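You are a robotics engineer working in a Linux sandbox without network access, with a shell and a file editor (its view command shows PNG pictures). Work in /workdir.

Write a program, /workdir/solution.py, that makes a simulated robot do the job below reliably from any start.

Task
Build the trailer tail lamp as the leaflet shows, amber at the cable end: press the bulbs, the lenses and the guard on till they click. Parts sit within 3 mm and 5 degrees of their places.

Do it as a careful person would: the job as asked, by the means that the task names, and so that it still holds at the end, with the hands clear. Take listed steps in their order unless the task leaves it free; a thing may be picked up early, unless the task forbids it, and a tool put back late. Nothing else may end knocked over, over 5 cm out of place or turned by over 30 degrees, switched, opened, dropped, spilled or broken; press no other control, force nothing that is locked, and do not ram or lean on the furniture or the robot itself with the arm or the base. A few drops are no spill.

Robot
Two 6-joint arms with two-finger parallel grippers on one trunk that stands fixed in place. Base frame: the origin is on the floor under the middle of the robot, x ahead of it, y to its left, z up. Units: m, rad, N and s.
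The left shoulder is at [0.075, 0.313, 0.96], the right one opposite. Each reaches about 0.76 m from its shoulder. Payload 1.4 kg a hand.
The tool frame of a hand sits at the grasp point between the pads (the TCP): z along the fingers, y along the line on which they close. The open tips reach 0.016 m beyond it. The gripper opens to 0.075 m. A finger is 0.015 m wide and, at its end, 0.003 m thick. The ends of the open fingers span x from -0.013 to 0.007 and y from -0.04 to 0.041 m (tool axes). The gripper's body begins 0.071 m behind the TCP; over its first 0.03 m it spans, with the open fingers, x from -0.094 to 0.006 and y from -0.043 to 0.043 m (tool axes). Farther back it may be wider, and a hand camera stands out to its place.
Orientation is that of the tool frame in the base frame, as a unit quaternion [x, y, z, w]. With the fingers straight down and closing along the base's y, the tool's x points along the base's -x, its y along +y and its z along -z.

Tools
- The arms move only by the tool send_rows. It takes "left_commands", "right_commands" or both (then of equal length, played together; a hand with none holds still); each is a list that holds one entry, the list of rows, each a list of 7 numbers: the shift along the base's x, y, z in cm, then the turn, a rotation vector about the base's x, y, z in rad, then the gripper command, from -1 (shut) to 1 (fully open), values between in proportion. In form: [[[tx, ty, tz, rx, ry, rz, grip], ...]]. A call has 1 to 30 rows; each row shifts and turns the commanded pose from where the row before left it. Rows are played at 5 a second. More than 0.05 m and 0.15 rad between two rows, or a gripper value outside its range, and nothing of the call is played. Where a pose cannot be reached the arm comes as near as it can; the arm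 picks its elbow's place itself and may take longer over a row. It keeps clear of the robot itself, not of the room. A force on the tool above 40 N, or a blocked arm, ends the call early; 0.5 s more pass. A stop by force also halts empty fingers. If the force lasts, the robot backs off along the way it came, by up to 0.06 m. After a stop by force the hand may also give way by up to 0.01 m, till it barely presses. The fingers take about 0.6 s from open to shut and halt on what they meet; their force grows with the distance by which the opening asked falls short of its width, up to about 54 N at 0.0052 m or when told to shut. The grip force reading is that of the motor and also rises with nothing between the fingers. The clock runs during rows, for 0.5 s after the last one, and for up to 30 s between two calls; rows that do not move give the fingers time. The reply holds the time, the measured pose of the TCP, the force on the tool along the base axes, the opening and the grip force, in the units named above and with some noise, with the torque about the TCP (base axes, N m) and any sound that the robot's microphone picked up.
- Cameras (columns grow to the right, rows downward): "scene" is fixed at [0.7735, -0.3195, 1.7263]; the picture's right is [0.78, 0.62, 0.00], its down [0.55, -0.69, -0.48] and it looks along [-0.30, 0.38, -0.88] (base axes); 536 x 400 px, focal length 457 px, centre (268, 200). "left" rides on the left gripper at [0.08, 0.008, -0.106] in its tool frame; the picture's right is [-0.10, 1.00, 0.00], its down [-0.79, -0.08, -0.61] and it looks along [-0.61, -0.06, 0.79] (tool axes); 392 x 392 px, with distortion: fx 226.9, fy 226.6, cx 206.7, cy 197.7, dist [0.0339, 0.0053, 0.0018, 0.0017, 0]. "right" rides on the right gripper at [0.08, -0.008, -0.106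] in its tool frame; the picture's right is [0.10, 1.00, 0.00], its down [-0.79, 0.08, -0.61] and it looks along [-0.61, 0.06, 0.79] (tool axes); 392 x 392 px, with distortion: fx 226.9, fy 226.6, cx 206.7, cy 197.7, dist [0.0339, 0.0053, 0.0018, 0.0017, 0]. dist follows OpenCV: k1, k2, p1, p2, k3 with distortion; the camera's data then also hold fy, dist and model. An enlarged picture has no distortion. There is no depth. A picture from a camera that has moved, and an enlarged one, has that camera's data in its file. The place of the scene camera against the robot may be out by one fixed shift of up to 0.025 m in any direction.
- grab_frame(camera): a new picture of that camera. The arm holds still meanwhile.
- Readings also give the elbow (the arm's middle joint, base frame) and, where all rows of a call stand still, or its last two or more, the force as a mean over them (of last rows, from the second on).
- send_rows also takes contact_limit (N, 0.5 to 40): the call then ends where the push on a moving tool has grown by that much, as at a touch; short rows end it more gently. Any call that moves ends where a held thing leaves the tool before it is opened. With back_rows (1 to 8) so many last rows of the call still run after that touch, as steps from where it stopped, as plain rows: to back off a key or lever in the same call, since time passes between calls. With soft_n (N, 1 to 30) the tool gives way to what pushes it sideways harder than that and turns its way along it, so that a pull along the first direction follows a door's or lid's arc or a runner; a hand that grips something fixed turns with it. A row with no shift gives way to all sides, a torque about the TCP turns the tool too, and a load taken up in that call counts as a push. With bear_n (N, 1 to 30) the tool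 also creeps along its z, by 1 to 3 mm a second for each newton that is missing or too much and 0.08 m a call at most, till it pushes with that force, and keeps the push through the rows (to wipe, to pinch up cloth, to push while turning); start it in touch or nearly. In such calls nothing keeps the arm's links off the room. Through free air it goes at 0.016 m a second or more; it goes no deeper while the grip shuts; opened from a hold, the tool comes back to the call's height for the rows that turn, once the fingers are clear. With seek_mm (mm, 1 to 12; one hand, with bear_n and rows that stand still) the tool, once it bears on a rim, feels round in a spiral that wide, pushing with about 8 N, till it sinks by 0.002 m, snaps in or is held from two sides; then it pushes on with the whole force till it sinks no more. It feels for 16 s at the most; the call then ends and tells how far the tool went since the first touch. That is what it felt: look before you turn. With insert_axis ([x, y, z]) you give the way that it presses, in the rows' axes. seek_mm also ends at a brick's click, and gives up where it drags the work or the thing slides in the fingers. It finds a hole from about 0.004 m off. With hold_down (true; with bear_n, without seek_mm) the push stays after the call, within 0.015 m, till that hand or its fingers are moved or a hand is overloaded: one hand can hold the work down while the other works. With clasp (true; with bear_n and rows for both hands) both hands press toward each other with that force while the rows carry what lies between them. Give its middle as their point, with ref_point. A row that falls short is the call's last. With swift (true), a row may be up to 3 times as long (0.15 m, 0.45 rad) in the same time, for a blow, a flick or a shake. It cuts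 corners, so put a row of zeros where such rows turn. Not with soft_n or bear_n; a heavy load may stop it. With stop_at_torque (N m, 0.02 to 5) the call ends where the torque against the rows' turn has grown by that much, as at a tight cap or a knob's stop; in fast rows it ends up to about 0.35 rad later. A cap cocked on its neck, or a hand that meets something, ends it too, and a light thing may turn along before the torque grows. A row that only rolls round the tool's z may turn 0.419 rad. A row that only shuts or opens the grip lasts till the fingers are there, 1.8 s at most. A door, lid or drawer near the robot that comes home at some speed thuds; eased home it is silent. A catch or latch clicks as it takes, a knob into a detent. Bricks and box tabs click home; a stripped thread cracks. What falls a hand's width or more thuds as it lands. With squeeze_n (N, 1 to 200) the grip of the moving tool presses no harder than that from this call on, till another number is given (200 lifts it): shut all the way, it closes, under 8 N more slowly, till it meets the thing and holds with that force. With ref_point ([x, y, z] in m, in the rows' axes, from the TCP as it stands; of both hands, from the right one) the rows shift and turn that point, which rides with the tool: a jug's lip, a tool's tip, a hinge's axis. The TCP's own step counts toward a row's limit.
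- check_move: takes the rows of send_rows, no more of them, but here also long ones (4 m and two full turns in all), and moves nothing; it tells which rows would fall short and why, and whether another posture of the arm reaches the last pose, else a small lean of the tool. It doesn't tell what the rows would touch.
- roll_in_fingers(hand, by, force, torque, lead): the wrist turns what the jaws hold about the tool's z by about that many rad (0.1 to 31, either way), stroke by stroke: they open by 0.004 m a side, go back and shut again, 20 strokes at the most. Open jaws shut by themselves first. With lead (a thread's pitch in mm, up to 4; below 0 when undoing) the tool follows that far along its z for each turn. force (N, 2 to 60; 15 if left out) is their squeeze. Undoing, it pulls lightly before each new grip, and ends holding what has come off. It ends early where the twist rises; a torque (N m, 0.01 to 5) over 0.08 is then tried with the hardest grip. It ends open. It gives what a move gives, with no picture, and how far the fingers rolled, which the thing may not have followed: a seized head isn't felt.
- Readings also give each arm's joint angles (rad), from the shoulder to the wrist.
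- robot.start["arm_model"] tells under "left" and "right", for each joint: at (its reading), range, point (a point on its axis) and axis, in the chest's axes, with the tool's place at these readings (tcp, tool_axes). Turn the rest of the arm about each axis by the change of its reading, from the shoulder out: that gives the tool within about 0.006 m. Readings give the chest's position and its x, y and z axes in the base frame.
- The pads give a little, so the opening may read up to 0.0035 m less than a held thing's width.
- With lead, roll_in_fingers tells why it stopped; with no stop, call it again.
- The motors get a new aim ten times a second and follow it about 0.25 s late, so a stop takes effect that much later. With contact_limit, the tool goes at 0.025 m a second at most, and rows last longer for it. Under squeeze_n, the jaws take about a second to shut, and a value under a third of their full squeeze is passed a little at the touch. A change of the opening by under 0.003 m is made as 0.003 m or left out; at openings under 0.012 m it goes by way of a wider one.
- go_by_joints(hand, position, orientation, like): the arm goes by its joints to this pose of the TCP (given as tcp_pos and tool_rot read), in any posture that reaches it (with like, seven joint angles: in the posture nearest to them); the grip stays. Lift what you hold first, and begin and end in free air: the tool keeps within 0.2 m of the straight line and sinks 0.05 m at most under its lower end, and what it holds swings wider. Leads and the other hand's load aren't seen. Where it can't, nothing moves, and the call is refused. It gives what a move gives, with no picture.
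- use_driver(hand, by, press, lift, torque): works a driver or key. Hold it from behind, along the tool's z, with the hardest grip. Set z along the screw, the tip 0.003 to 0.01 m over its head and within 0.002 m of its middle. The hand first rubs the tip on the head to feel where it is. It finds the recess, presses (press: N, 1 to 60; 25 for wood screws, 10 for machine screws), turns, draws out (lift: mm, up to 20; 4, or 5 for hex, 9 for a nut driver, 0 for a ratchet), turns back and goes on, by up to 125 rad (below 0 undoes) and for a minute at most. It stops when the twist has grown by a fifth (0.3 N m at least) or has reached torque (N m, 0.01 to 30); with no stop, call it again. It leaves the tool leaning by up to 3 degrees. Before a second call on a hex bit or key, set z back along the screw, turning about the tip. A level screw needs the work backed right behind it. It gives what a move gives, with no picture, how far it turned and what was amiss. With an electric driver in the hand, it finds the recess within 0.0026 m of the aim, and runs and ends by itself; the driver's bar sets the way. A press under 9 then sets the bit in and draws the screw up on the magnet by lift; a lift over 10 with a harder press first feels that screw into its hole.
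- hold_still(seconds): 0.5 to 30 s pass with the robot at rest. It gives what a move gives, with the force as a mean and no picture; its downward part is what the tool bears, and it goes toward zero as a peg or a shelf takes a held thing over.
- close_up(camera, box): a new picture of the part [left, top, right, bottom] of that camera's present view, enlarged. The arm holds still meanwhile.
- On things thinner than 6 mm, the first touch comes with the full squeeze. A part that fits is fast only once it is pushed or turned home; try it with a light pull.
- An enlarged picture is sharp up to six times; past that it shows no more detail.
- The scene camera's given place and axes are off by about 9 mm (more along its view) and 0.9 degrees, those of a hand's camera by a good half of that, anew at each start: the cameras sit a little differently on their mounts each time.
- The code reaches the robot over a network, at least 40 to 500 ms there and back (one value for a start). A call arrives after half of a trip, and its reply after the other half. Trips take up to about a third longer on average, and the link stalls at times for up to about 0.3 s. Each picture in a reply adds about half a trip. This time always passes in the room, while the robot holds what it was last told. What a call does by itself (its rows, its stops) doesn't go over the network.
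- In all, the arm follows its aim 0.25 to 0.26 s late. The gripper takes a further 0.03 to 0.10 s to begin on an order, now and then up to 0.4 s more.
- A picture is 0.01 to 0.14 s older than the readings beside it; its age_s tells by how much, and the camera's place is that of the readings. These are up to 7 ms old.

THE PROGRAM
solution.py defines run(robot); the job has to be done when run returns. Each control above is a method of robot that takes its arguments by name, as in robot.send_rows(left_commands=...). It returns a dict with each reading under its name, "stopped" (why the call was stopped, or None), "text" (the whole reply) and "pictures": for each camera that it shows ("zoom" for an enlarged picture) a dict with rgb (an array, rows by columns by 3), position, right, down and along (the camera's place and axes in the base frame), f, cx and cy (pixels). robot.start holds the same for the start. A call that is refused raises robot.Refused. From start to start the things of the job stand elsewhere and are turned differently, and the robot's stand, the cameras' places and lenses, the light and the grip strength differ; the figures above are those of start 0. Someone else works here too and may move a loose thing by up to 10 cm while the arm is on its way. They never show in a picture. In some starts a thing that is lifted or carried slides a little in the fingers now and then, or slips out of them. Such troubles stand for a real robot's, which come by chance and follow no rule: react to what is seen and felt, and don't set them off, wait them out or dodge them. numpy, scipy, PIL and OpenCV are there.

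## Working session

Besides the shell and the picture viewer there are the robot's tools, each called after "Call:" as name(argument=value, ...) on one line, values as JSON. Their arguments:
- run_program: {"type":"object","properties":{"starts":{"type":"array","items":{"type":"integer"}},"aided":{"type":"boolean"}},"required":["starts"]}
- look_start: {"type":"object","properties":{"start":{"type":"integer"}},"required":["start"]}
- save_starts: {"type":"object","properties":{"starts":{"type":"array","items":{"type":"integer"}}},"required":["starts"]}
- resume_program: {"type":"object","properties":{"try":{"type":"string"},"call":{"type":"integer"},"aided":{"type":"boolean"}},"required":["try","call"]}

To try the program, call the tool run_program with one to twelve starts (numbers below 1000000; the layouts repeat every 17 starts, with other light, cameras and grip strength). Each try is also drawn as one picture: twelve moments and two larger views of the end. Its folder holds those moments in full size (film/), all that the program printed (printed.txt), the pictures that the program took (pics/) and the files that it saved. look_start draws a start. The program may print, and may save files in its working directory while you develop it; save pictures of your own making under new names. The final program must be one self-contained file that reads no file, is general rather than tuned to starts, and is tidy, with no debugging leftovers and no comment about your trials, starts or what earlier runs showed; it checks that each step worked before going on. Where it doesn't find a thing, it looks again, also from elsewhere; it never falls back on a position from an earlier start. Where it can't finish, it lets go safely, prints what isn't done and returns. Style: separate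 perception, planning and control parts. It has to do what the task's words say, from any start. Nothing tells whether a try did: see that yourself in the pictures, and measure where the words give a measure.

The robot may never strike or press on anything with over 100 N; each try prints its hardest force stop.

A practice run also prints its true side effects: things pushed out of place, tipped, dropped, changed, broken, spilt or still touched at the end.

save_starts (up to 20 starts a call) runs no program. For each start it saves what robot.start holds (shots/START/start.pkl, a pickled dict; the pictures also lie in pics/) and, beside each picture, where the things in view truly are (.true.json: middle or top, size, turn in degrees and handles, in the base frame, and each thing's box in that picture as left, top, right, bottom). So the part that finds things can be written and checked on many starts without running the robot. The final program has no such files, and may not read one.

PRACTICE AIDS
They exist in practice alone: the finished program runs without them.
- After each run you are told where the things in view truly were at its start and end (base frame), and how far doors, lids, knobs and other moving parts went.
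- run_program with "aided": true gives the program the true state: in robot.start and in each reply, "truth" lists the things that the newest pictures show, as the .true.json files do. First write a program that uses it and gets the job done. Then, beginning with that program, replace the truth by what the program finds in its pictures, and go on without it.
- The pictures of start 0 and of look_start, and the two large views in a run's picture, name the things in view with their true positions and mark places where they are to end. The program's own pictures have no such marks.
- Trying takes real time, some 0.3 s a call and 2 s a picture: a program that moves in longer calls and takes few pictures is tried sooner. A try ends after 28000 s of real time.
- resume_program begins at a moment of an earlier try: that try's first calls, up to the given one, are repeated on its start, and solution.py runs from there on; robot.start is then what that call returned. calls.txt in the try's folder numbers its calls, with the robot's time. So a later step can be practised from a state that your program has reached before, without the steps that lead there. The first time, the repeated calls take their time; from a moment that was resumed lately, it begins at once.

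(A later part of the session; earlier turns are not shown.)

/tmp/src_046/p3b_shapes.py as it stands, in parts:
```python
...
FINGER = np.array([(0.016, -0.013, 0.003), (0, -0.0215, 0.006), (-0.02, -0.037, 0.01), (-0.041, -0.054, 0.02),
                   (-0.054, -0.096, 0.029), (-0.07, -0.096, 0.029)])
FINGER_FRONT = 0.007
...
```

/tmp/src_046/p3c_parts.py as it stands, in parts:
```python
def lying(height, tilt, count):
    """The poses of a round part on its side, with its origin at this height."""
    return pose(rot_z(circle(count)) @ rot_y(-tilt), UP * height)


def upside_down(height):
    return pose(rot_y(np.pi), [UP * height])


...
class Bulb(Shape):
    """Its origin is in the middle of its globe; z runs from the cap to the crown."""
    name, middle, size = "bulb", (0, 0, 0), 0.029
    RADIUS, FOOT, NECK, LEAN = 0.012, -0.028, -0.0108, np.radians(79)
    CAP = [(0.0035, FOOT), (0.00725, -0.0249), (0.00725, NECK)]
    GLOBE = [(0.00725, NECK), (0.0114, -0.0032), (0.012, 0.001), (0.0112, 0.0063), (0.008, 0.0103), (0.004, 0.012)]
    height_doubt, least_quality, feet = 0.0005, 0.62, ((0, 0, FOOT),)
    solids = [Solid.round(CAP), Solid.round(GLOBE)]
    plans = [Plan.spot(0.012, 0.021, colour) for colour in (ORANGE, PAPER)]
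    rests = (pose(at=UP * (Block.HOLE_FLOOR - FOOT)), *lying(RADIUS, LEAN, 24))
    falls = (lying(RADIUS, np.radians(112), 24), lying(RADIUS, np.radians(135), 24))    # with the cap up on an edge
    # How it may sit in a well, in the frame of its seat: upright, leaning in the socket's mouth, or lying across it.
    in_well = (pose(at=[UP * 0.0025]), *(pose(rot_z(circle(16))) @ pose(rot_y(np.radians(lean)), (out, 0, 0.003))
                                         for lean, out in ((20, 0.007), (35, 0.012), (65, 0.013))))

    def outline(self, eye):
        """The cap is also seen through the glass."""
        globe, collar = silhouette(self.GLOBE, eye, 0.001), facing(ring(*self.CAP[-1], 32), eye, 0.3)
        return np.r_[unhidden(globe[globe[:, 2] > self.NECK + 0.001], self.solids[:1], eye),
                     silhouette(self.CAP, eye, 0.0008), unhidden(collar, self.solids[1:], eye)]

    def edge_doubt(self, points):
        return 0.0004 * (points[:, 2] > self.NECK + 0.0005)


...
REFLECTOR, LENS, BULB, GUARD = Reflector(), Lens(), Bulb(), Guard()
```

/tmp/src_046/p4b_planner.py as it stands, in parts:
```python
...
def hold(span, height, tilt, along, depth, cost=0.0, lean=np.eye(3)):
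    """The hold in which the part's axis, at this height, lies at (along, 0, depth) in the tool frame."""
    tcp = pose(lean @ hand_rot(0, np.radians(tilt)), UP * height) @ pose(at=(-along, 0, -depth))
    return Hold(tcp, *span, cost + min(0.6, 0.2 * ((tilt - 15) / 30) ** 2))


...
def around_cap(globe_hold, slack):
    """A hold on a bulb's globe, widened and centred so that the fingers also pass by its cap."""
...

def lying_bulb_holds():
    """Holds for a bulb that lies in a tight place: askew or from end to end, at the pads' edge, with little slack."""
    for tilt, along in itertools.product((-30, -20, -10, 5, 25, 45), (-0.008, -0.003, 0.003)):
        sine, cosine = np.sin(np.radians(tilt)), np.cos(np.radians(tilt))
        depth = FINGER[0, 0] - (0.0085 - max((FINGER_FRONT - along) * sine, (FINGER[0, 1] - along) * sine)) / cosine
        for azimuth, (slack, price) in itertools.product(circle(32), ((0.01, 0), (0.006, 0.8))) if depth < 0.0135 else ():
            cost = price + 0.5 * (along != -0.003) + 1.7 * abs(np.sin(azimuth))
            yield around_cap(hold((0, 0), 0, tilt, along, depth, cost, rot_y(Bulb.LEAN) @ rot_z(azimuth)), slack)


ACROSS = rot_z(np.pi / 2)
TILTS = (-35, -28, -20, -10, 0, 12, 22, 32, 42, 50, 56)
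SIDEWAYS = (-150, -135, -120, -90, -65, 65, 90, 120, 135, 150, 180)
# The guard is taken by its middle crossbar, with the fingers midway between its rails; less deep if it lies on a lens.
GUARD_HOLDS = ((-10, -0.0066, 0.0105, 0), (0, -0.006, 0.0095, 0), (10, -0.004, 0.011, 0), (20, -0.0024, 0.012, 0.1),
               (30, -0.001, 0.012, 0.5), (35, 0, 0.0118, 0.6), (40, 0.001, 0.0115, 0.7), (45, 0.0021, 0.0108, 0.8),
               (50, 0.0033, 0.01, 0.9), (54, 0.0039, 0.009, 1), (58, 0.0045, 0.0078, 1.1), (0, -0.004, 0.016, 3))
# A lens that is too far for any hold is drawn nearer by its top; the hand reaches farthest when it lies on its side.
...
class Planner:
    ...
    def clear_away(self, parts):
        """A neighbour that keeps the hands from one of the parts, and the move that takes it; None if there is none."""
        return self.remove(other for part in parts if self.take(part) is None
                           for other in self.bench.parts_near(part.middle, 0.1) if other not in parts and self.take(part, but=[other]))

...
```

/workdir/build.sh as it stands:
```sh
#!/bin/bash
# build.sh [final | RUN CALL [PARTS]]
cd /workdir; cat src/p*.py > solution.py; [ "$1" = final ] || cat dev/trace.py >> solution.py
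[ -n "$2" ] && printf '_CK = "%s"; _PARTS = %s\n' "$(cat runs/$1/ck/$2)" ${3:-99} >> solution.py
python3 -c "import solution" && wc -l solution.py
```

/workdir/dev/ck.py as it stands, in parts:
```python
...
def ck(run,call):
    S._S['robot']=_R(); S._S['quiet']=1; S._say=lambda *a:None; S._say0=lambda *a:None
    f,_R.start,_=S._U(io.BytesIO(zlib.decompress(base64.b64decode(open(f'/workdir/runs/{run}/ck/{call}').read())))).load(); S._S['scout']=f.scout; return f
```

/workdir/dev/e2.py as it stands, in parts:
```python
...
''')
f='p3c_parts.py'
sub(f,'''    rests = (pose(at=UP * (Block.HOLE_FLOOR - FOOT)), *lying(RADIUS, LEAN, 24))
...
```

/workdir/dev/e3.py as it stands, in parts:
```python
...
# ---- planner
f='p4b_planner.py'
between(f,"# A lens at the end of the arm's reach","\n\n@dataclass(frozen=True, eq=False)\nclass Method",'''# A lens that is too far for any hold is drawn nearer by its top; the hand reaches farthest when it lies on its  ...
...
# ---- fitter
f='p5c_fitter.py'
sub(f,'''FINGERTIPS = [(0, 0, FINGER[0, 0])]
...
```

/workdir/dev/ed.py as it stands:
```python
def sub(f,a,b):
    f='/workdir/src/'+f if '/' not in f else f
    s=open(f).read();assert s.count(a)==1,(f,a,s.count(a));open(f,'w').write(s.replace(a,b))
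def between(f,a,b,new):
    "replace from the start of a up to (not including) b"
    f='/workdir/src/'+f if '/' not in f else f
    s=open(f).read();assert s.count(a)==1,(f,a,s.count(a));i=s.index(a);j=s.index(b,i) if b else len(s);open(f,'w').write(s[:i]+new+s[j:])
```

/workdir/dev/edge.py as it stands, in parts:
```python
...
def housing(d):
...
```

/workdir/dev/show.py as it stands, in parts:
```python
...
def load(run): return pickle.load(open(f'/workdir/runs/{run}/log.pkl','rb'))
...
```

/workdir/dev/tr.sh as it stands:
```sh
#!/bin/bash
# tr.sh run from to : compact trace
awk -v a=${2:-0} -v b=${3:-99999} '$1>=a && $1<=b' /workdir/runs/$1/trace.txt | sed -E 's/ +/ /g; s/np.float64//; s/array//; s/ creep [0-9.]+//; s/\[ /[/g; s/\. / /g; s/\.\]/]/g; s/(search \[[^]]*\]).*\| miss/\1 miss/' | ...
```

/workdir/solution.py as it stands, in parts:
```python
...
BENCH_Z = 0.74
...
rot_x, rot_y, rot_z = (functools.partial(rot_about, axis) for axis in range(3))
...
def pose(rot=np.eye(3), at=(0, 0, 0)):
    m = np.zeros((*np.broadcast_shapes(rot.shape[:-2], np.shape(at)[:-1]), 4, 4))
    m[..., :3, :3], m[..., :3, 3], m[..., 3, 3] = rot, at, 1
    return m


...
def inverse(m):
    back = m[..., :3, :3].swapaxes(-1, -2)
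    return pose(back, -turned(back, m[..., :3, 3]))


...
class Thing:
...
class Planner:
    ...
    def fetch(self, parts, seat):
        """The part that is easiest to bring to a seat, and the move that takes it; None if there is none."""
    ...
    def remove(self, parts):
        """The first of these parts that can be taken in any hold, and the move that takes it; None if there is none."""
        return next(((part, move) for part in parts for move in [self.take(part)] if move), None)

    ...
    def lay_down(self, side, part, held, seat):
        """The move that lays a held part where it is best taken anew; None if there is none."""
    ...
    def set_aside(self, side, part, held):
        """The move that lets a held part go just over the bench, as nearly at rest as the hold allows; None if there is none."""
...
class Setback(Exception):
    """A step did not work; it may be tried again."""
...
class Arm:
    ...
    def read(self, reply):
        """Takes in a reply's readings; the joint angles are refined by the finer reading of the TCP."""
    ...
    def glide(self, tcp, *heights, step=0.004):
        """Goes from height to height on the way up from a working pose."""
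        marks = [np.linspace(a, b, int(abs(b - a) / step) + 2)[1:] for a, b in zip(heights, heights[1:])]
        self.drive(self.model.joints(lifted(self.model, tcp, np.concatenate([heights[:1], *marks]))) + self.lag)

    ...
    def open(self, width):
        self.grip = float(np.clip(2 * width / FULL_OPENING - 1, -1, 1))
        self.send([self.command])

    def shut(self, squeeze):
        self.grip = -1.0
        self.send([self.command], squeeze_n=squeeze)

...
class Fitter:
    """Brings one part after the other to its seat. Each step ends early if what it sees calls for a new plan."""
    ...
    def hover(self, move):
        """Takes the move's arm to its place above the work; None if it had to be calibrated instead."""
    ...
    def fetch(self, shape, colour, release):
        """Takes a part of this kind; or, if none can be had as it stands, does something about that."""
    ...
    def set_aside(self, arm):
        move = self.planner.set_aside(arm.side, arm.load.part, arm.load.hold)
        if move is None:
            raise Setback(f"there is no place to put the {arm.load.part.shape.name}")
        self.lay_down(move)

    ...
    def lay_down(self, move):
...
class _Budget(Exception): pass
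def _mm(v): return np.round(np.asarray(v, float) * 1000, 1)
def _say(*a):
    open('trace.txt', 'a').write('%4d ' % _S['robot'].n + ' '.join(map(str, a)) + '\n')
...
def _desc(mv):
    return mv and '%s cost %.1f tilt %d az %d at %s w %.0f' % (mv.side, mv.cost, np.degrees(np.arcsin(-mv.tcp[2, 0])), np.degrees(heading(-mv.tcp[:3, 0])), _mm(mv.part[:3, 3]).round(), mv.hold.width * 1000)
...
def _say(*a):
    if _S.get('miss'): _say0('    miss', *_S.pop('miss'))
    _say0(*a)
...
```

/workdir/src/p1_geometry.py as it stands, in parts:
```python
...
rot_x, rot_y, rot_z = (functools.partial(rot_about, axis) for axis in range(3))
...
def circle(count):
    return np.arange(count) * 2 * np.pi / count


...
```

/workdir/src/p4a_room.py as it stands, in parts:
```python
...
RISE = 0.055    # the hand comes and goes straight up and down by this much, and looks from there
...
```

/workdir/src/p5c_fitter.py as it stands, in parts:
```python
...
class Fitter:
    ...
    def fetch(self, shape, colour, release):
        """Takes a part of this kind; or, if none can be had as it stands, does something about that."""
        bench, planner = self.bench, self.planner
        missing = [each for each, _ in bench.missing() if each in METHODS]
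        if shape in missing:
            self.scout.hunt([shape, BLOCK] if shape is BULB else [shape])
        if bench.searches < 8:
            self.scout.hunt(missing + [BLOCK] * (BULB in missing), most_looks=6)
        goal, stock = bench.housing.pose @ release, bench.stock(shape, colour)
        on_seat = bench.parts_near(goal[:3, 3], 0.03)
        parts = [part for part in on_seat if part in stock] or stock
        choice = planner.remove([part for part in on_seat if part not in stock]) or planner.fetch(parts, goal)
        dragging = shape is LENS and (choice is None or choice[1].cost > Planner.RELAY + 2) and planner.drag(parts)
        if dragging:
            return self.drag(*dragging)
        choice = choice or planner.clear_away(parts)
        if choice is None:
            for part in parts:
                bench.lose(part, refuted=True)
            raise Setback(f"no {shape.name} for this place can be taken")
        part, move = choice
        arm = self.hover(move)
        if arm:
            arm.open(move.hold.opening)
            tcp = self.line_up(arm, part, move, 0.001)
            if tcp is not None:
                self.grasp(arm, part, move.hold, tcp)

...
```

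```bash
cd /workdir && ls runs/050_start113 | head -20; ls runs/050_start113/film; sed -n 200,212p runs/050_start113/calls.txt | cut -c1-260; for r in runs/0*; do if [ -f $r/trace.txt ]; then grep -H -E "left the tool|crash|thud" $r/trace.txt | cut -c1-150; fi; done
```

```text
calls.txt
ck
film
film.png
log.pkl
pics
printed.txt
solution.py
trace.txt
00_0s.png
01_101s.png
02_174s.png
03_367s.png
04_607s.png
05_1106s.png
06_1404s.png
07_1981s.png
08_2453s.png
09_3387s.png
10_3964s.png
11_4501s.png
200 468.5 s send_rows
201 468.8 s close_up
202 472.3 s send_rows
203 475.6 s send_rows
204 475.9 s close_up
205 480.3 s send_rows
206 481.2 s send_rows
207 483.0 s send_rows
208 487.6 s send_rows
209 488.8 s send_rows
210 495.6 s send_rows
211 497.1 s send_rows
212 497.3 s close_up
runs/021_start20/trace.txt: 217       TEXT ['stopped in row 16 (right hand): the held thing left the tool; the commanded pose is now the measured one'
runs/021_start20/trace.txt: 217 !!! SETBACK the right arm was stopped: stopped in row 16 (right hand): the held thing left the tool; the commanded pos
runs/028_start34/trace.txt: 129       TEXT ['stopped in row 5 (left hand): the held thing left the tool; the commanded pose is now the measured one']
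runs/028_start34/trace.txt: 129 !!! SETBACK the left arm was stopped: stopped in row 5 (left hand): the held thing left the tool; the commanded pose i
runs/028_start40/trace.txt: 317       TEXT ['stopped in row 12 (right hand): the held thing left the tool; the commanded pose is now the measured one'
runs/028_start40/trace.txt: 317 !!! SETBACK the right arm was stopped: stopped in row 12 (right hand): the held thing left the tool; the commanded pos
runs/030_start46/trace.txt: 267       TEXT ['stopped in row 1 (left hand): the held thing left the tool; the commanded pose is now the measured one']
runs/030_start46/trace.txt: 267 !!! SETBACK the left arm was stopped: stopped in row 1 (left hand): the held thing left the tool; the commanded pose i
runs/032_start46/trace.txt: 294       TEXT ['stopped in row 1 (left hand): the held thing left the tool; the commanded pose is now the measured one']
runs/032_start46/trace.txt: 294 !!! SETBACK the left arm was stopped: stopped in row 1 (left hand): the held thing left the tool; the commanded pose i
runs/034_start63/trace.txt: 289       TEXT ['heard: thud', 'stopped in row 29 (left hand): the held thing left the tool; the commanded pose is now the
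runs/034_start63/trace.txt: 289 !!! SETBACK the left arm was stopped: stopped in row 29 (left hand): the held thing left the tool; the commanded pose 
runs/038_start66/trace.txt:  95       TEXT ['stopped in row 5 (left hand): the held thing left the tool; the commanded pose is now the measured one']
runs/038_start66/trace.txt:  95 !!! SETBACK the left arm was stopped: stopped in row 5 (left hand): the held thing left the tool; the commanded pose i
runs/038_start66/trace.txt: 742       TEXT ['heard: thud', 'stopped in row 30 (left hand): the held thing left the tool; the commanded pose is now the
runs/038_start66/trace.txt: 742 !!! SETBACK the left arm was stopped: stopped in row 30 (left hand): the held thing left the tool; the commanded pose 
runs/038_start76/trace.txt: 403       TEXT ['stopped in row 24 (right hand): the held thing left the tool; the commanded pose is now the measured one'
runs/038_start76/trace.txt: 403 !!! SETBACK the right arm was stopped: stopped in row 24 (right hand): the held thing left the tool; the commanded pos
runs/043_start66/trace.txt: 765       TEXT ['stopped in row 10 (left hand): the held thing left the tool; the commanded pose is now the measured one']
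runs/043_start66/trace.txt: 765 !!! SETBACK the left arm was stopped: stopped in row 10 (left hand): the held thing left the tool; the commanded pose 
runs/043_start66/trace.txt: 788       TEXT ['stopped in row 14 (left hand): the held thing left the tool; the commanded pose is now the measured one']
runs/043_start66/trace.txt: 788 !!! SETBACK the left arm was stopped: stopped in row 14 (left hand): the held thing left the tool; the commanded pose 
runs/046_start108/trace.txt: 205       TEXT ['stopped in row 7 (right hand): the held thing left the tool; the commanded pose is now the measured one'
runs/046_start108/trace.txt: 205 !!! SETBACK the right arm was stopped: stopped in row 7 (right hand): the held thing left the tool; the commanded pos
runs/046_start108/trace.txt: 206       TEXT ['heard: crash']
runs/050_start111/trace.txt:  90       TEXT ['stopped in row 7 (left hand): the held thing left the tool; the commanded pose is now the measured one']
runs/050_start111/trace.txt:  90 !!! SETBACK the left arm was stopped: stopped in row 7 (left hand): the held thing left the tool; the commanded pose 
runs/050_start111/trace.txt: 309       TEXT ['stopped in row 5 (left hand): the held thing left the tool; the commanded pose is now the measured one']
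runs/050_start111/trace.txt: 309 !!! SETBACK the left arm was stopped: stopped in row 5 (left hand): the held thing left the tool; the commanded pose 
runs/050_start113/trace.txt: 208       TEXT ['heard: crash', 'stopped in row 15 (right hand): the held thing left the tool; the commanded pose is now 
runs/050_start113/trace.txt: 208 !!! SETBACK the right arm was stopped: stopped in row 15 (right hand): the held thing left the tool; the commanded po
runs/050_start118/trace.txt: 683       TEXT ['stopped in row 13 (left hand): the held thing left the tool; the commanded pose is now the measured one'
runs/050_start118/trace.txt: 683 !!! SETBACK the left arm was stopped: stopped in row 13 (left hand): the held thing left the tool; the commanded pose
```

View /workdir/runs/050_start113/film.png

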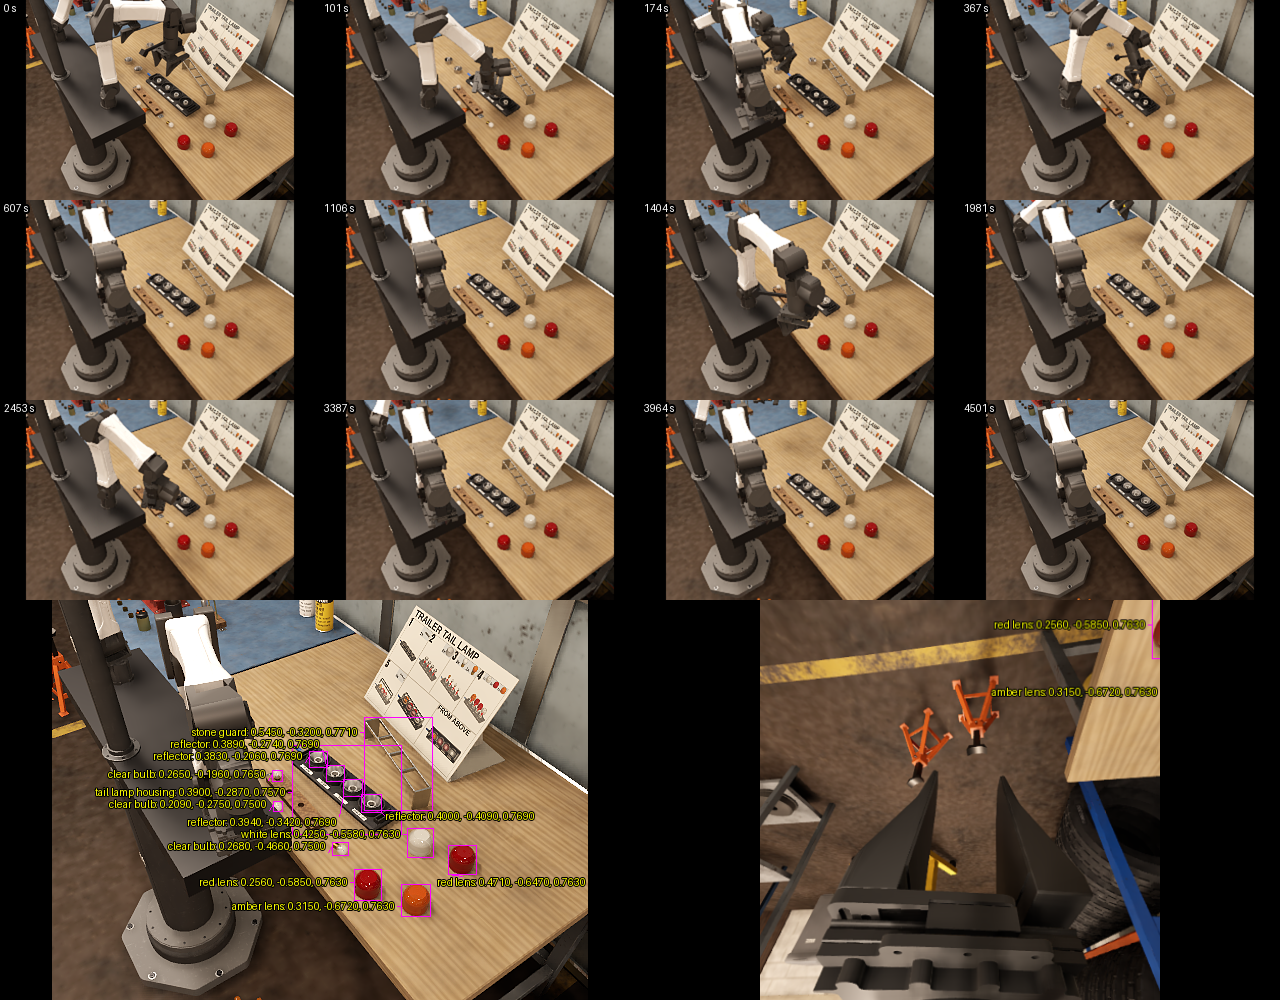

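```bash
cd /workdir && cat src/p4a_room.py && ./build.sh 050_start114 196 1 && cat >> solution.py <<'EOF'
_H = [0.03, 0.045, 0.06, 0.08, 0.10, 0.13, 0.16]
def _deliver(s, arm, seat, release):
    if not _H: raise _Budget()
    h = _H.pop(0)
    move = s.planner.set_aside(arm.side, arm.load.part, arm.load.hold)
    s.hover(move)
    arm.glide(move.tcp, RISE, h)
    _say('DROP', h, _mm((arm.tcp @ inverse(arm.load.tcp))[:3, 3]), (arm.tcp @ inverse(arm.load.tcp))[:3, 2])
    arm.open(0.04)
    r = arm.robot.hold_still(seconds=2)
    if 'crash' in open('trace.txt').read(): raise _Budget()
    arm.shut(15)
    raise Setback('dropped %s' % h)
Fitter.deliver = _deliver
EOF
```

```text
# ======================================================================================================
# Planning, 1: room for the hand
# ======================================================================================================

TALLEST_PART = 0.062
RISE = 0.055    # the hand comes and goes straight up and down by this much, and looks from there


class Relief:
    """The height of whatever stands on the bench, on a grid."""
    STEP, CORNER, CELLS = 0.002, np.array([0.0, -1.0]), np.array([550, 1000])

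    def __init__(self, solids):
        self.maps = {0: np.full(self.CELLS[::-1], BENCH_Z, np.float32)}
        for solid in solids:
            cells = self.cells(solid.points)
            low, high = cells.min(0), cells.max(0) + 1
            covered = cv2.fillConvexPoly(np.zeros((high - low)[::-1], np.uint8), cv2.convexHull(cells - low), 1)
            rows, columns = np.nonzero(covered)
            places = (np.c_[columns, rows] + low) * self.STEP + self.CORNER
            roof = solid.planes[solid.planes[:, 2] > 0.05]
            top = (-(places @ roof[:, :2].T + roof[:, 3]) / roof[:, 2]).min(1)
            np.maximum.at(self.maps[0], (rows + low[1], columns + low[0]), top)

    def cells(self, points):
        return np.clip((points[..., :2] - self.CORNER) / self.STEP + 0.5, 0, self.CELLS - 1).astype(np.int32)

    def headroom(self, points, margin):
        """How far the lowest of each set of points is above all that stands within margin of it."""
        steps = round(margin / self.STEP)
        if steps not in self.maps:
            square = cv2.dilate(self.maps[0], np.ones((3, 3), np.uint8), iterations=(steps + 1) // 2)
            self.maps[steps] = cv2.dilate(square, cv2.getStructuringElement(cv2.MORPH_CROSS, (3, 3)), iterations=steps // 2)
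        cells = self.cells(points)
        return (points[..., 2] - self.maps[steps][cells[..., 1], cells[..., 0]]).min(-1)


def finger_points(width, depths):
    """Points on the edges of both fingers, in the tool frame, for each of a stack of openings."""
    z, back, thick = FINGER[::-1].T
    half = np.asarray(width)[..., None, None] / 2
    edges = np.array([(x, side * y, depth, side) for depth in depths for side in (-1, 1)
                      for x in np.linspace(np.interp(depth, z, back), FINGER_FRONT, 3)
                      for y in (-0.005 if depth > 0 else 0, np.interp(depth, z, thick))])
    return edges[:, :3] + half * edges[:, 3:] * (0, 1, 0)


def finger_ends(tcp, width):
    return apply(tcp, finger_points(width, (0.016, 0.008, 0, -0.01, -0.02, -0.03)))


BODY_POINTS = np.array([*itertools.product(np.linspace(-0.098, 0.007, 5), np.linspace(-0.047, 0.047, 4), [-0.064]),
                        *PALM.points, (0.03, 0, -0.116), (0.055, 0, -0.116),
                        *((x, y, z) for x, z in ((0.091, -0.1), (0.107, -0.12), (0.087, -0.135)) for y in (-0.021, 0, 0.021))])


def hand_body(tcp, width):
    return np.concatenate([apply(tcp, BODY_POINTS), apply(tcp, finger_points(width, (-0.041, -0.054)))], -2)


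def arm_headroom(relief, model, q, margin):
    """The headroom of the forearm and of the wrist's motors, taken as balls."""
    joints, axes, _ = skeleton(model.side, q + model.offsets(q))
    balls = np.stack([joints[..., 2:4, :].mean(-2), joints[..., 3, :], joints[..., 4, :],
                      joints[..., 4, :] - 0.07 * axes[..., 4, :]], -2)
    return relief.headroom(apply(model.foot, balls), 0.044 + margin) - 0.048


def trunk_room(model, q, width):
    """How much more than needed the hand is off the robot's trunk: as the robot reckons it, and truly."""
    rooms = []
    for tcp, needed in ((forward(model.side, q), 0.019), (forward(model.side, q + model.offsets(q)), 0.01)):
        points = np.concatenate([hand_body(tcp, width), apply(tcp, finger_points(width, (0.016, -0.01)))], -2)
        rooms += [solid.distance(points).min(-1) - needed for solid in TRUNK]
    return np.min(rooms, axis=0)


def lifted(model, tcp, height):
    """The pose this high on the way up from a working pose. Close to the trunk, that way bends away from it."""
    slant = np.interp((inverse(model.foot) @ tcp)[..., 0, 3], (0.205, 0.23), (0.8, 0))
    return shifted(tcp, np.multiply.outer(height, UP) + np.multiply.outer(slant * np.maximum(0, height - 0.012), (1, 0, 0)))


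def working_cost(relief, model, tcp, width):
    """How awkward each of a stack of working poses is; infinite if the hand does not fit or reach."""
    midway = lifted(model, tcp, 0.025)
    q, raised = model.joints(tcp), model.joints(lifted(model, tcp, RISE))
    room = np.minimum(joint_room(q), joint_room(raised) + 0.02)
    swerve = np.abs((midway - tcp)[:, 0, 3] * tcp[:, 0, 1])
    stretch = 2 * np.maximum(0, 1 - q[:, 2]) + np.clip(1.25 - raised[:, 2], 0, 0.4)
    cost = 2 * np.maximum(0, 1 - room / 0.35) ** 2 + stretch + 200 * swerve
    cost = np.where((room > 0.04) & (swerve < 0.006), cost, np.inf)
    left = np.nonzero(cost < np.inf)[0]
    ends, body = finger_ends(tcp[left], width[left]), hand_body(tcp[left], width[left])
    tightness, clear = np.full(len(left), np.inf), np.arange(len(left))
    for margin, price in ((0.002, 2.5), (0.004, 1.0), (0.006, 0.4), (0.01, 0.0)):
        clear = clear[(relief.headroom(ends[clear], margin) > 0.002) & (relief.headroom(body[clear], 2 * margin) > 1.5 * margin)]
        tightness[clear] = price
    cost[left] += tightness
    left = left[tightness < np.inf]
    room = np.min([*(trunk_room(model, each, width[left]) for each in (q[left], model.joints(midway[left]), raised[left])),
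                   arm_headroom(relief, model, q[left], 0.012)], axis=0)
    fits = (room > 0) & (relief.headroom(finger_ends(midway[left], width[left]), 0.002) > 0.002)
    sight = np.linspace(model.camera(raised[left])[:, :3, 3], tcp[left, :3, 3], 12, axis=1)[:, :8]
    cost[left] += np.where(fits, np.maximum(0, 1.5 - room / 0.015) + 3 * (relief.headroom(sight, 0.006) < 0), np.inf)
    return cost


def travel_room(relief, model, q, width, load, margin=0.02):
    """The headroom at each of a stack of postures: over the relief, and also over any part that it may lack."""
    tcp = model.tcp(q)
    points = np.concatenate([hand_body(tcp, width), apply(tcp, np.r_[finger_points(width, (0.016, -0.01)), load])], -2)
    room = np.minimum(relief.headroom(points, margin), arm_headroom(relief, model, q, margin))
    return room, np.minimum(room, points[..., 2].min(-1) - BENCH_Z - TALLEST_PART)


def joint_distance(a, b):
    return np.abs((a - b) * (1.6, 1.4, 1.2, 1, 1, 0.8)).max(-1)


def ladder(model, q, width):
    """Postures that lead away from q: straight up as far as that goes, then drawn in. Also how many are straight."""
    raised = model.joints(lifted(model, model.tcp(q), np.arange(0.02, 0.15, 0.02)))
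    fine = (joint_room(raised) > 0.015) & (trunk_room(model, np.nan_to_num(raised), width) > 0.007)
    rungs = np.r_[[q], raised[np.cumprod(fine) > 0]]
    drawn_in = np.r_[q[0], PARKED[model.side][1:]]
    return np.r_[rungs, np.linspace(rungs[-1], drawn_in, 4)[1:]], len(rungs)


def route(relief, model, start, goal, width, load):
    """Joint waypoints from start to goal that keep well above the relief; None if there are none.

    load: the points of what is held, in the tool frame.
    """
    def price(a, b):
        q = np.moveaxis(np.linspace(*np.broadcast_arrays(a, b), 20), 0, -2)
        room, safe_room = travel_room(relief, model, q, width, load)
        tightest = np.minimum(room, trunk_room(model, q, width) - 0.007).min(-1)
        strides = np.linalg.norm(np.diff(model.tcp(q)[..., :2, 3], axis=-2), axis=-1)
        lowness = np.maximum(0, 0.03 - safe_room) + 2 * np.maximum(0, 0.03 - room)
        return (joint_distance(a, b) + 500 * (strides * lowness[..., 1:]).sum(-1)
                + 150 * np.maximum(0, 0.025 - safe_room.min(-1)) + 2000 * np.maximum(0, -tightest))

    ladders = []
    for end in (start, goal):
        rungs, straight = ladder(model, end, width)
        steps = np.r_[joint_distance(rungs[:straight - 1], rungs[1:straight]), price(rungs[straight - 1:-1], rungs[straight:])]
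        ladders.append((rungs, np.r_[0, np.cumsum(steps)]))
    (up, up_price), (down, down_price) = ladders
    total = up_price[:, None] + price(up[:, None], down[None]) + down_price
    i, j = np.unravel_index(total.argmin(), total.shape)
    return [*up[1:i + 1], *down[j::-1]] if total[i, j] < 25 else None


def viewpoints(relief, model, point, distances):
    """Postures from which the hand's camera has a point in the free part of its picture."""
    rots = hand_rot(circle(24)[:, None], np.linspace(-0.4, 0.8, 7)).reshape(-1, 3, 3)
    eyes = point - np.multiply.outer(distances, turned(rots @ model.mount[:3, :3], unit(np.array([0, -0.35, 1]))))
    q = model.joints(pose(rots, eyes - turned(rots, model.mount[:3, 3]))).reshape(-1, 6)
    q = q[joint_room(q) > 0.1]
    return q[(travel_room(relief, model, q, FULL_OPENING, NO_LOAD, 0.04)[1] > 0.04) & (trunk_room(model, q, FULL_OPENING) > 0.022)]


def clearness(camera, points, solids):
    """How well a hand's camera sees each point, from 0 to 1. The hand itself fills the lower part of its picture."""
    x, y, z = apply(inverse(camera), points).T
    inside = np.clip(np.min([0.75 * z - np.abs(x), 0.78 * z + y, -0.08 * z - y], axis=0) / 0.03, 0, 1)
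    for solid in solids:
        inside[solid.hides(points, camera[:3, 3])] = 0
    return inside * np.minimum(1, 0.36 * (camera[2, 3] - points[:, 2]) / (x * x + y * y + z * z)) ** 2

2546 solution.py
```

Call:
resume_program(try="050_start114", call=196)

```text
start 114: the program ran to its end; ended at 4550 s after 1169 calls; force stops 0; side effects: none; picture: runs/051_start114/film.png
truly, at the start (base frame, m): tail lamp housing middle [0.389, 0.088, 0.757], turned -49.0 degrees; reflector middle [0.276, 0.498, 0.751], turned -124.0 degrees; reflector middle [0.411, 0.342, 0.751], turned -2.0 degrees; reflector middle [0.614, 0.158, 0.751], turned -133.0 degrees; reflector middle [0.343, 0.397, 0.751], turned -5.0 degrees; amber bulb middle [0.334, -0.03, 0.765], turned -45.0 degrees; amber lens middle [0.648, -0.291, 0.763], turned 78.0 degrees; clear bulb middle [0.186, 0.147, 0.75], turned -108.0 degrees; red lens middle [0.774, -0.198, 0.763], turned -46.0 degrees; clear bulb middle [0.432, -0.119, 0.75], turned -73.0 degrees; red lens middle [0.513, -0.156, 0.763], turned -11.0 degrees; clear bulb middle [0.258, 0.091, 0.75], turned 33.0 degrees; white lens middle [0.571, -0.07, 0.763], turned 42.0 degrees; stone guard middle [0.489, 0.143, 0.771], turned -42.0 degrees
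truly, at the end (base frame, m): tail lamp housing middle [0.389, 0.088, 0.757], turned -49.0 degrees; reflector middle [0.38, 0.098, 0.769], turned 82.0 degrees; reflector middle [0.424, 0.047, 0.769], turned 11.0 degrees; reflector middle [0.47, -0.003, 0.769], turned -127.0 degrees; reflector middle [0.335, 0.15, 0.769], turned -166.0 degrees; amber bulb middle [0.266, 0.335, 0.76], turned -165.0 degrees; amber lens middle [0.648, -0.291, 0.763], turned 78.0 degrees; clear bulb middle [0.186, 0.147, 0.75], turned -108.0 degrees; red lens middle [0.774, -0.198, 0.763], turned -46.0 degrees; clear bulb middle [0.432, -0.119, 0.75], turned -73.0 degrees; red lens middle [0.513, -0.156, 0.763], turned -11.0 degrees; clear bulb middle [0.258, 0.091, 0.75], turned 33.0 degrees; white lens middle [0.571, -0.07, 0.763], turned 42.0 degrees; stone guard middle [0.489, 0.143, 0.771], turned -42.0 degrees; end cover middle [-0.262, 0.735, 0.755], turned -45.0 degrees; carb cleaner can middle [0.219, 0.87, 0.838], turned -36.0 degrees
Setback: dropped 0.03
Setback: the bulb is not where it was
Setback: the bulb is not where it was
Setback: no bulb for this place can be taken
Setback: no bulb for this place can be taken
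Setback: no bulb for this place can be taken
Setback: the bulb is not where it was
Setback: the bulb is not where it was
Setback: the bulb is not where it was
Setback: no bulb for this place can be taken
Setback: no bulb for this place can be taken
Setback: no bulb for this place can be taken
Setback: no bulb for this place can be taken
Setback: the bulb is not where it was
Setback: no bulb for this place can be taken
Setback: no bulb for this place can be taken
Setback: no bulb for this place can be taken
left 1
```

```bash
cd /workdir && W=200 dev/tr.sh 051_start114 196 262 | grep -v "fit bulb" | head -50; cat dev/sh.py; ls runs/051_start114/pics | head -20
```

```text
 196 === FIT bulb amber -0.102 t=425
 196 ASIDE left cost 5.1 tilt -35 az 70 at [278 283 762] w 24
 199 scene guard 0.83 [-0.2 -1.9 1.7]
 200 DROP 0.03 [278.3 284 792.1] [0.302 0.69 0.658]
 203 shut 0.0
 203 !!! SETBACK dropped 0.03
 203 !!! LOST bulb [276.5 283 789.4]
 209 search [266 280 760] miss ['block', 'bulbamber'] cpu 3
 214 search [339 -37 760] miss ['bulbamber'] cpu 15
 220 search [384 285 760] miss ['bulbamber'] cpu 14
 225 search [390 173 760] miss ['bulbamber'] cpu 14
 236 search [428 53 760] miss [] cpu 17
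 236 FETCH left cost 3.4 tilt -8 az -75 at [292 319 752] w 24
 239 scene guard 0.83 [-0.2 -1.8 1.7]
 241 !!! LOST bulb [292.5 318.6 752 ]
 241 !!! SETBACK the bulb is not where it was
 246 search [297 318 760] miss ['block', 'bulbamber'] cpu 2
 252 search [338 -6 760] miss ['bulbamber'] cpu 16
 258 search [368 430 760] miss ['bulbamber'] cpu 15
"sh.py run cols scale call... : pictures of these calls with fits drawn"
from logs import *
run=sys.argv[1];L=load(run);ims=[]
for c in sys.argv[4:]:
    r=run=c.split(":")[0] if ":" in c else run
    if ':' in c: r,c=c.split(':');L=load(r)
    es=[e for e in L if e['call']==int(c)]
    if not es: im=pic(r,numbers(r)[int(c)])['rgb'][...,::-1].copy()
    else:
        e=es[-1];v=view_at(r,e);k=2 if v.size[0]<500 else 1
        if 'search' in e:
            im=draw(v,None,None,k)
            for n,m in e['things']: draw(v,SH[n],m,k,im=im)
        else: im=draw(v,SH[e['shape']],e['fit'],k,solids=solids_at(e) if not e['held'] or e['shape']=='housing' else ())
    im=cv2.resize(im,(784,784*im.shape[0]//im.shape[1]),interpolation=cv2.INTER_AREA);cv2.putText(im,c,(8,30),0,1,(0,255,255),2);ims.append(im)
mont(ims,'/workdir/v/a.png',int(sys.argv[2]),float(sys.argv[3]))
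1000_zoom.json
1000_zoom.png
1001_zoom.json
1001_zoom.png
1002_zoom.json
1002_zoom.png
1005_zoom.json
1005_zoom.png
1006_zoom.json
1006_zoom.png
1007_zoom.json
1007_zoom.png
1008_zoom.json
1008_zoom.png
1011_zoom.json
1011_zoom.png
1012_zoom.json
1012_zoom.png
1013_zoom.json
1013_zoom.png
```

```bash
cd /workdir/dev && export OMP_NUM_THREADS=1 && python3 sh.py 051_start114 2 0.7 209 241
```

```text
(no output)
```

View /workdir/v/a.png

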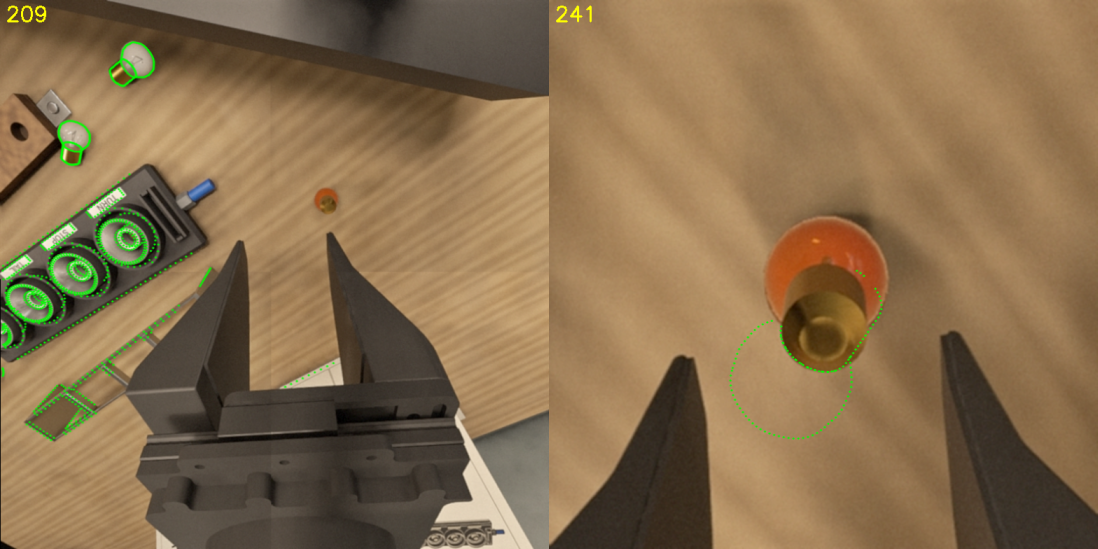

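```bash
cd /workdir/dev && cat ck.py ed.py && cat > e.py <<'EOF'
from ed import *
sub('p3c_parts.py', '''    falls = (lying(RADIUS, np.radians(112), 24), lying(RADIUS, np.radians(135), 24))    # with the cap up on an edge
''', '''    # With the cap up on an edge, or standing on its crown.
    falls = (lying(RADIUS, np.radians(112), 24), lying(RADIUS, np.radians(135), 24), upside_down(RADIUS))
''')
EOF
python3 e.py && cd .. && ./build.sh && cd dev && ls ../runs/051_start114/ck | head -5; cat > t1.py <<'EOF'
from ck import *
import solution as S
from solution import *
f=ck('051_start114',203)
b=f.bench
for xy in ((0.266,0.335),(0.22,0.0),(0.45,0.3),(0.33,-0.15)):
    p=Thing(BULB,pose(rot_y(np.pi),(*xy,BENCH_Z+0.012)),'amber',0.9); b.loose.append(p)
    goal=b.housing.pose@pose(at=(-0.102,0,0.054))
    r=f.planner.fetch([p],goal); print(xy, r and S._desc(r[1]))
    b.loose.remove(p)
    if r:
        mv=f.planner.lay_down(r[1].side,p,r[1].hold,goal); print('   ',S._desc(mv))
EOF
python3 t1.py
```

```text
from logs import *
import solution as S, base64, zlib, io
class _R: n=0; start=None; truth=None; last={'time_s':0}
def ck(run,call):
    S._S['robot']=_R(); S._S['quiet']=1; S._say=lambda *a:None; S._say0=lambda *a:None
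    f,_R.start,_=S._U(io.BytesIO(zlib.decompress(base64.b64decode(open(f'/workdir/runs/{run}/ck/{call}').read())))).load(); S._S['scout']=f.scout; return f
def sub(f,a,b):
    f='/workdir/src/'+f if '/' not in f else f
    s=open(f).read();assert s.count(a)==1,(f,a,s.count(a));open(f,'w').write(s.replace(a,b))
def between(f,a,b,new):
    "replace from the start of a up to (not including) b"
    f='/workdir/src/'+f if '/' not in f else f
    s=open(f).read();assert s.count(a)==1,(f,a,s.count(a));i=s.index(a);j=s.index(b,i) if b else len(s);open(f,'w').write(s[:i]+new+s[j:])
2546 solution.py
1090
1172
1267
204
241Traceback (most recent call last):
  File "/workdir/dev/t1.py", line 4, in <module>
    f=ck('051_start114',203)
  File "/workdir/dev/ck.py", line 6, in ck
    f,_R.start,_=S._U(io.BytesIO(zlib.decompress(base64.b64decode(open(f'/workdir/runs/{run}/ck/{call}').read())))).load(); S._S['scout']=f.scout; return f
                                                                  ~~~~^^^^^^^^^^^^^^^^^^^^^^^^^^^^^^^^^^
FileNotFoundError: [Errno 2] No such file or directory: '/workdir/runs/051_start114/ck/203'
```

```bash
cd /workdir/dev && export OMP_NUM_THREADS=1 && sed -i 's/,203)/,204)/' t1.py && python3 t1.py
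```

```text
(0.266, 0.335) None
(0.22, 0.0) None
(0.45, 0.3) None
(0.33, -0.15) None
```

```bash
cd /workdir/dev && export OMP_NUM_THREADS=1 && cat > e.py <<'EOF'
from ed import *
between('p4b_planner.py', 'def lying_bulb_holds():', 'ACROSS = rot_z', '''def lying_bulb_holds():
    """Holds for a bulb that lies in a tight place: askew or from end to end, at the pads' edge, with little slack.

    Also for one that stands on its crown: the more the hand leans, the farther it can then tip the bulb over.
    """
    for tilt, along in itertools.product((-30, -20, -10, 5, 25, 45), (-0.008, -0.003, 0.003)):
        sine, cosine = np.sin(np.radians(tilt)), np.cos(np.radians(tilt))
        depth = FINGER[0, 0] - (0.0085 - max((FINGER_FRONT - along) * sine, (FINGER[0, 1] - along) * sine)) / cosine
        if depth >= 0.0135:
            continue
        yield hold((0.024, 0.034), 0, tilt, along, depth, 2 - abs(tilt - 10) / 20 + 0.5 * (along != -0.003), rot_y(np.pi))
        for azimuth, (slack, price) in itertools.product(circle(32), ((0.01, 0), (0.006, 0.8))):
            cost = price + 0.5 * (along != -0.003) + 1.7 * abs(np.sin(azimuth))
            yield around_cap(hold((0, 0), 0, tilt, along, depth, cost, rot_y(Bulb.LEAN) @ rot_z(azimuth)), slack)


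''')
sub('p5c_fitter.py', 'choice = choice or planner.clear_away(parts)\n', 'choice = choice or planner.clear_away(parts) or planner.remove(parts)\n')
EOF
python3 e.py; cd ..; ./build.sh; cd dev; sed -i 's/r=f.planner.fetch(\[p\],goal)/r=f.planner.fetch([p],goal) or f.planner.remove([p])/; s/r\[1\].hold,goal); print/r[1].hold,goal) or f.planner.set_aside(r[1].side,p,r[1].hold); print(np.degrees(np.arccos(mv.part[2,2]))); print/' t1.py; python3 t1.py
```

```text
2552 solution.py
(0.266, 0.335) left cost 0.5 tilt -29 az 0 at [266. 335. 752.] w 24
100.00000000000004
    left cost 4.4 tilt 50 az -60 at [518. 243. 753.] w 24
(0.22, 0.0) left cost 0.7 tilt -29 az 0 at [220.   0. 752.] w 24
100.00000000000004
    left cost 4.4 tilt 50 az -60 at [518. 243. 753.] w 24
(0.45, 0.3) left cost 0.9 tilt 45 az -5 at [450. 300. 752.] w 24
99.99999999999999
    left cost 6.1 tilt -35 az 109 at [358. 283. 759.] w 24
(0.33, -0.15) right cost 0.5 tilt -29 az -35 at [ 330. -150.  752.] w 24
100.00000000000004
    right cost 4.4 tilt 50 az 59 at [ 638. -177.  753.] w 24
```

```bash
cd /workdir && ./build.sh 050_start114 196 1 && cat > dev/x_drop.py <<'EOF'
_H = [0.03, 0.045, 0.06, 0.08, 0.10, 0.13, 0.16]
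Fitter.MOST_REPEATS = 3
def _deliver(s, arm, seat, release):
    if not _H: raise _Budget()
    if (inverse(arm.load.tcp))[2, 2] > 0.5: return s.set_aside(arm)
    h = _H.pop(0)
    move = s.planner.set_aside(arm.side, arm.load.part, arm.load.hold)
    s.hover(move)
    arm.glide(move.tcp, RISE, h)
    _say('DROP', h, _mm((arm.tcp @ inverse(arm.load.tcp))[:3, 3]), (arm.tcp @ inverse(arm.load.tcp))[:3, 2])
    arm.open(0.04)
    r = arm.robot.hold_still(seconds=2)
    if 'crash' in open('trace.txt').read(): raise _Budget()
    arm.shut(15)
    raise Setback('dropped %s' % h)
Fitter.deliver = _deliver
EOF
cat dev/x_drop.py >> solution.py; rm -rf runs/046_start10[0-7]/pics runs/046_start110/pics; df -h /workdir | tail -1
```

```text
2553 solution.py
/dev/vda        252G  5.6G   76G   7% /
```

Call:
resume_program(try="050_start114", call=196)

```text
start 114: the program ran to its end; ended at 1317 s after 277 calls; force stops 0; side effects: tl bulb0 is still touched; picture: runs/052_start114/film.png
truly, at the start (base frame, m): tail lamp housing middle [0.389, 0.088, 0.757], turned -49.0 degrees; reflector middle [0.276, 0.498, 0.751], turned -124.0 degrees; reflector middle [0.411, 0.342, 0.751], turned -2.0 degrees; reflector middle [0.614, 0.158, 0.751], turned -133.0 degrees; reflector middle [0.343, 0.397, 0.751], turned -5.0 degrees; amber bulb middle [0.334, -0.03, 0.765], turned -45.0 degrees; amber lens middle [0.648, -0.291, 0.763], turned 78.0 degrees; clear bulb middle [0.186, 0.147, 0.75], turned -108.0 degrees; red lens middle [0.774, -0.198, 0.763], turned -46.0 degrees; clear bulb middle [0.432, -0.119, 0.75], turned -73.0 degrees; red lens middle [0.513, -0.156, 0.763], turned -11.0 degrees; clear bulb middle [0.258, 0.091, 0.75], turned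 33.0 degrees; white lens middle [0.571, -0.07, 0.763], turned 42.0 degrees; stone guard middle [0.489, 0.143, 0.771], turned -42.0 degrees
truly, at the end (base frame, m): tail lamp housing middle [0.389, 0.088, 0.757], turned -49.0 degrees; reflector middle [0.38, 0.098, 0.769], turned 82.0 degrees; reflector middle [0.424, 0.047, 0.769], turned 11.0 degrees; reflector middle [0.47, -0.003, 0.769], turned -127.0 degrees; reflector middle [0.335, 0.15, 0.769], turned -166.0 degrees; amber bulb middle [0.413, 0.312, 0.795], turned 51.0 degrees; amber lens middle [0.648, -0.291, 0.763], turned 78.0 degrees; clear bulb middle [0.186, 0.147, 0.75], turned -108.0 degrees; red lens middle [0.774, -0.198, 0.763], turned -46.0 degrees; clear bulb middle [0.432, -0.119, 0.75], turned -73.0 degrees; red lens middle [0.513, -0.156, 0.763], turned -11.0 degrees; clear bulb middle [0.258, 0.091, 0.75], turned 33.0 degrees; white lens middle [0.571, -0.07, 0.763], turned 42.0 degrees; stone guard middle [0.489, 0.143, 0.771], turned -42.0 degrees; leaflet middle [0.61, 0.381, 0.873], turned -45.0 degrees
Setback: dropped 0.03
Setback: dropped 0.045
Setback: dropped 0.06
Setback: dropped 0.08
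Setback: dropped 0.1
Setback: dropped 0.13
Setback: dropped 0.16
BUDGET
```

```bash
cd /workdir && W=150 dev/tr.sh 052_start114 | grep -E "DROP|search|FETCH|ASIDE|heard|LOST|LAY" | head -90
```

```text
 196 ASIDE left cost 5.1 tilt -35 az 70 at [278 283 762] w 24
 200 DROP 0.03 [277.6 283.4 791.6] [0.301 0.691 0.657]
 203 !!! LOST bulb [276.7 282.7 790 ]
 209 search [266 280 760] miss ['block', 'bulbamber'] cpu 3
 214 search [339 -37 760] miss ['bulbamber'] cpu 19
 220 search [384 285 760] miss [] cpu 17
 220 FETCH left cost 2.0 tilt 47 az 64 at [308 353 752] w 24
 237 ASIDE left cost 0.7 tilt 50 az -40 at [518 243 752] w 24
 241 DROP 0.045 [518.5 241.2 797.1] [-0.735 0.659 0.161]
 244 !!! LOST bulb [519 241.6 797.1]
 251 search [506 239 760] miss ['block', 'bulbamber'] cpu 3
 259 search [343 -2 760] miss ['bulbamber'] cpu 17
 267 search [410 205 760] miss [] cpu 16
 267 FETCH left cost 3.6 tilt 24 az -51 at [559 209 752] w 24
 280 ASIDE left cost 0.5 tilt 22 az -70 at [518 243 752] w 24
 283 DROP 0.06 [517.7 242.9 807.9] [0.514 -0.844 0.15 ]
 286 !!! LOST bulb [517.5 241.9 808 ]
 292 search [505 239 760] miss ['block', 'bulbamber'] cpu 3
 300 search [338 -38 760] miss ['bulbamber'] cpu 20
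 308 search [468 294 760] miss [] cpu 18
 313 search [452 118 760] miss [] cpu 17
 318 search [344 437 760] miss [] cpu 18
 323 search [745 81 760] miss [] cpu 17
 323 FETCH left cost 1.4 tilt 43 az -58 at [496 280 752] w 24
 335 ASIDE left cost 0.0 tilt 42 az 50 at [378 363 752] w 24
 339 DROP 0.08 [373.9 361.9 825.2] [-0.67 -0.713 0.206]
 342 !!! LOST bulb [374.9 362.3 827.5]
 351 search [342 -4 760] miss ['bulbamber'] cpu 22
 359 search [380 364 760] miss [] cpu 20
 359 FETCH left cost 0.9 tilt 47 az 46 at [377 365 752] w 24
 375 ASIDE left cost 0.7 tilt 50 az -40 at [518 243 752] w 24
 379 DROP 0.1 [513.7 241.6 838.1] [-0.746 0.651 0.143]
 382 !!! LOST bulb [514 241.5 839.4]
 388 search [503 239 760] miss ['block', 'bulbamber'] cpu 3
 393 search [379 39 760] miss [] cpu 22
 393 FETCH left cost 3.6 tilt 24 az -37 at [535 224 752] w 24
 407 ASIDE left cost 0.5 tilt 22 az -60 at [518 243 752] w 24
 410 DROP 0.13 [515.9 240.8 864.8] [0.486 -0.862 0.142]
 411 TEXT ['heard: thud']
 413 !!! LOST bulb [516.5 241.4 867.7]
 419 search [503 238 760] miss ['block', 'bulbamber'] cpu 3
 427 search [304 -0 760] miss ['bulbamber'] cpu 21
 435 search [426 391 760] miss [] cpu 19
 435 FETCH left cost 1.4 tilt 43 az -61 at [499 271 752] w 24
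 448 ASIDE left cost 0.3 tilt 42 az -29 at [438 303 753] w 24
 452 DROP 0.16 [436.8 299 903.6] [-0.866 0.454 0.208]
 453 TEXT ['heard: thud']
 455 !!! LOST bulb [437.4 299.8 906.5]
 461 search [342 -3 760] miss [] cpu 21
 461 FETCH left cost 0.9 tilt 47 az -32 at [439 299 752] w 24
```

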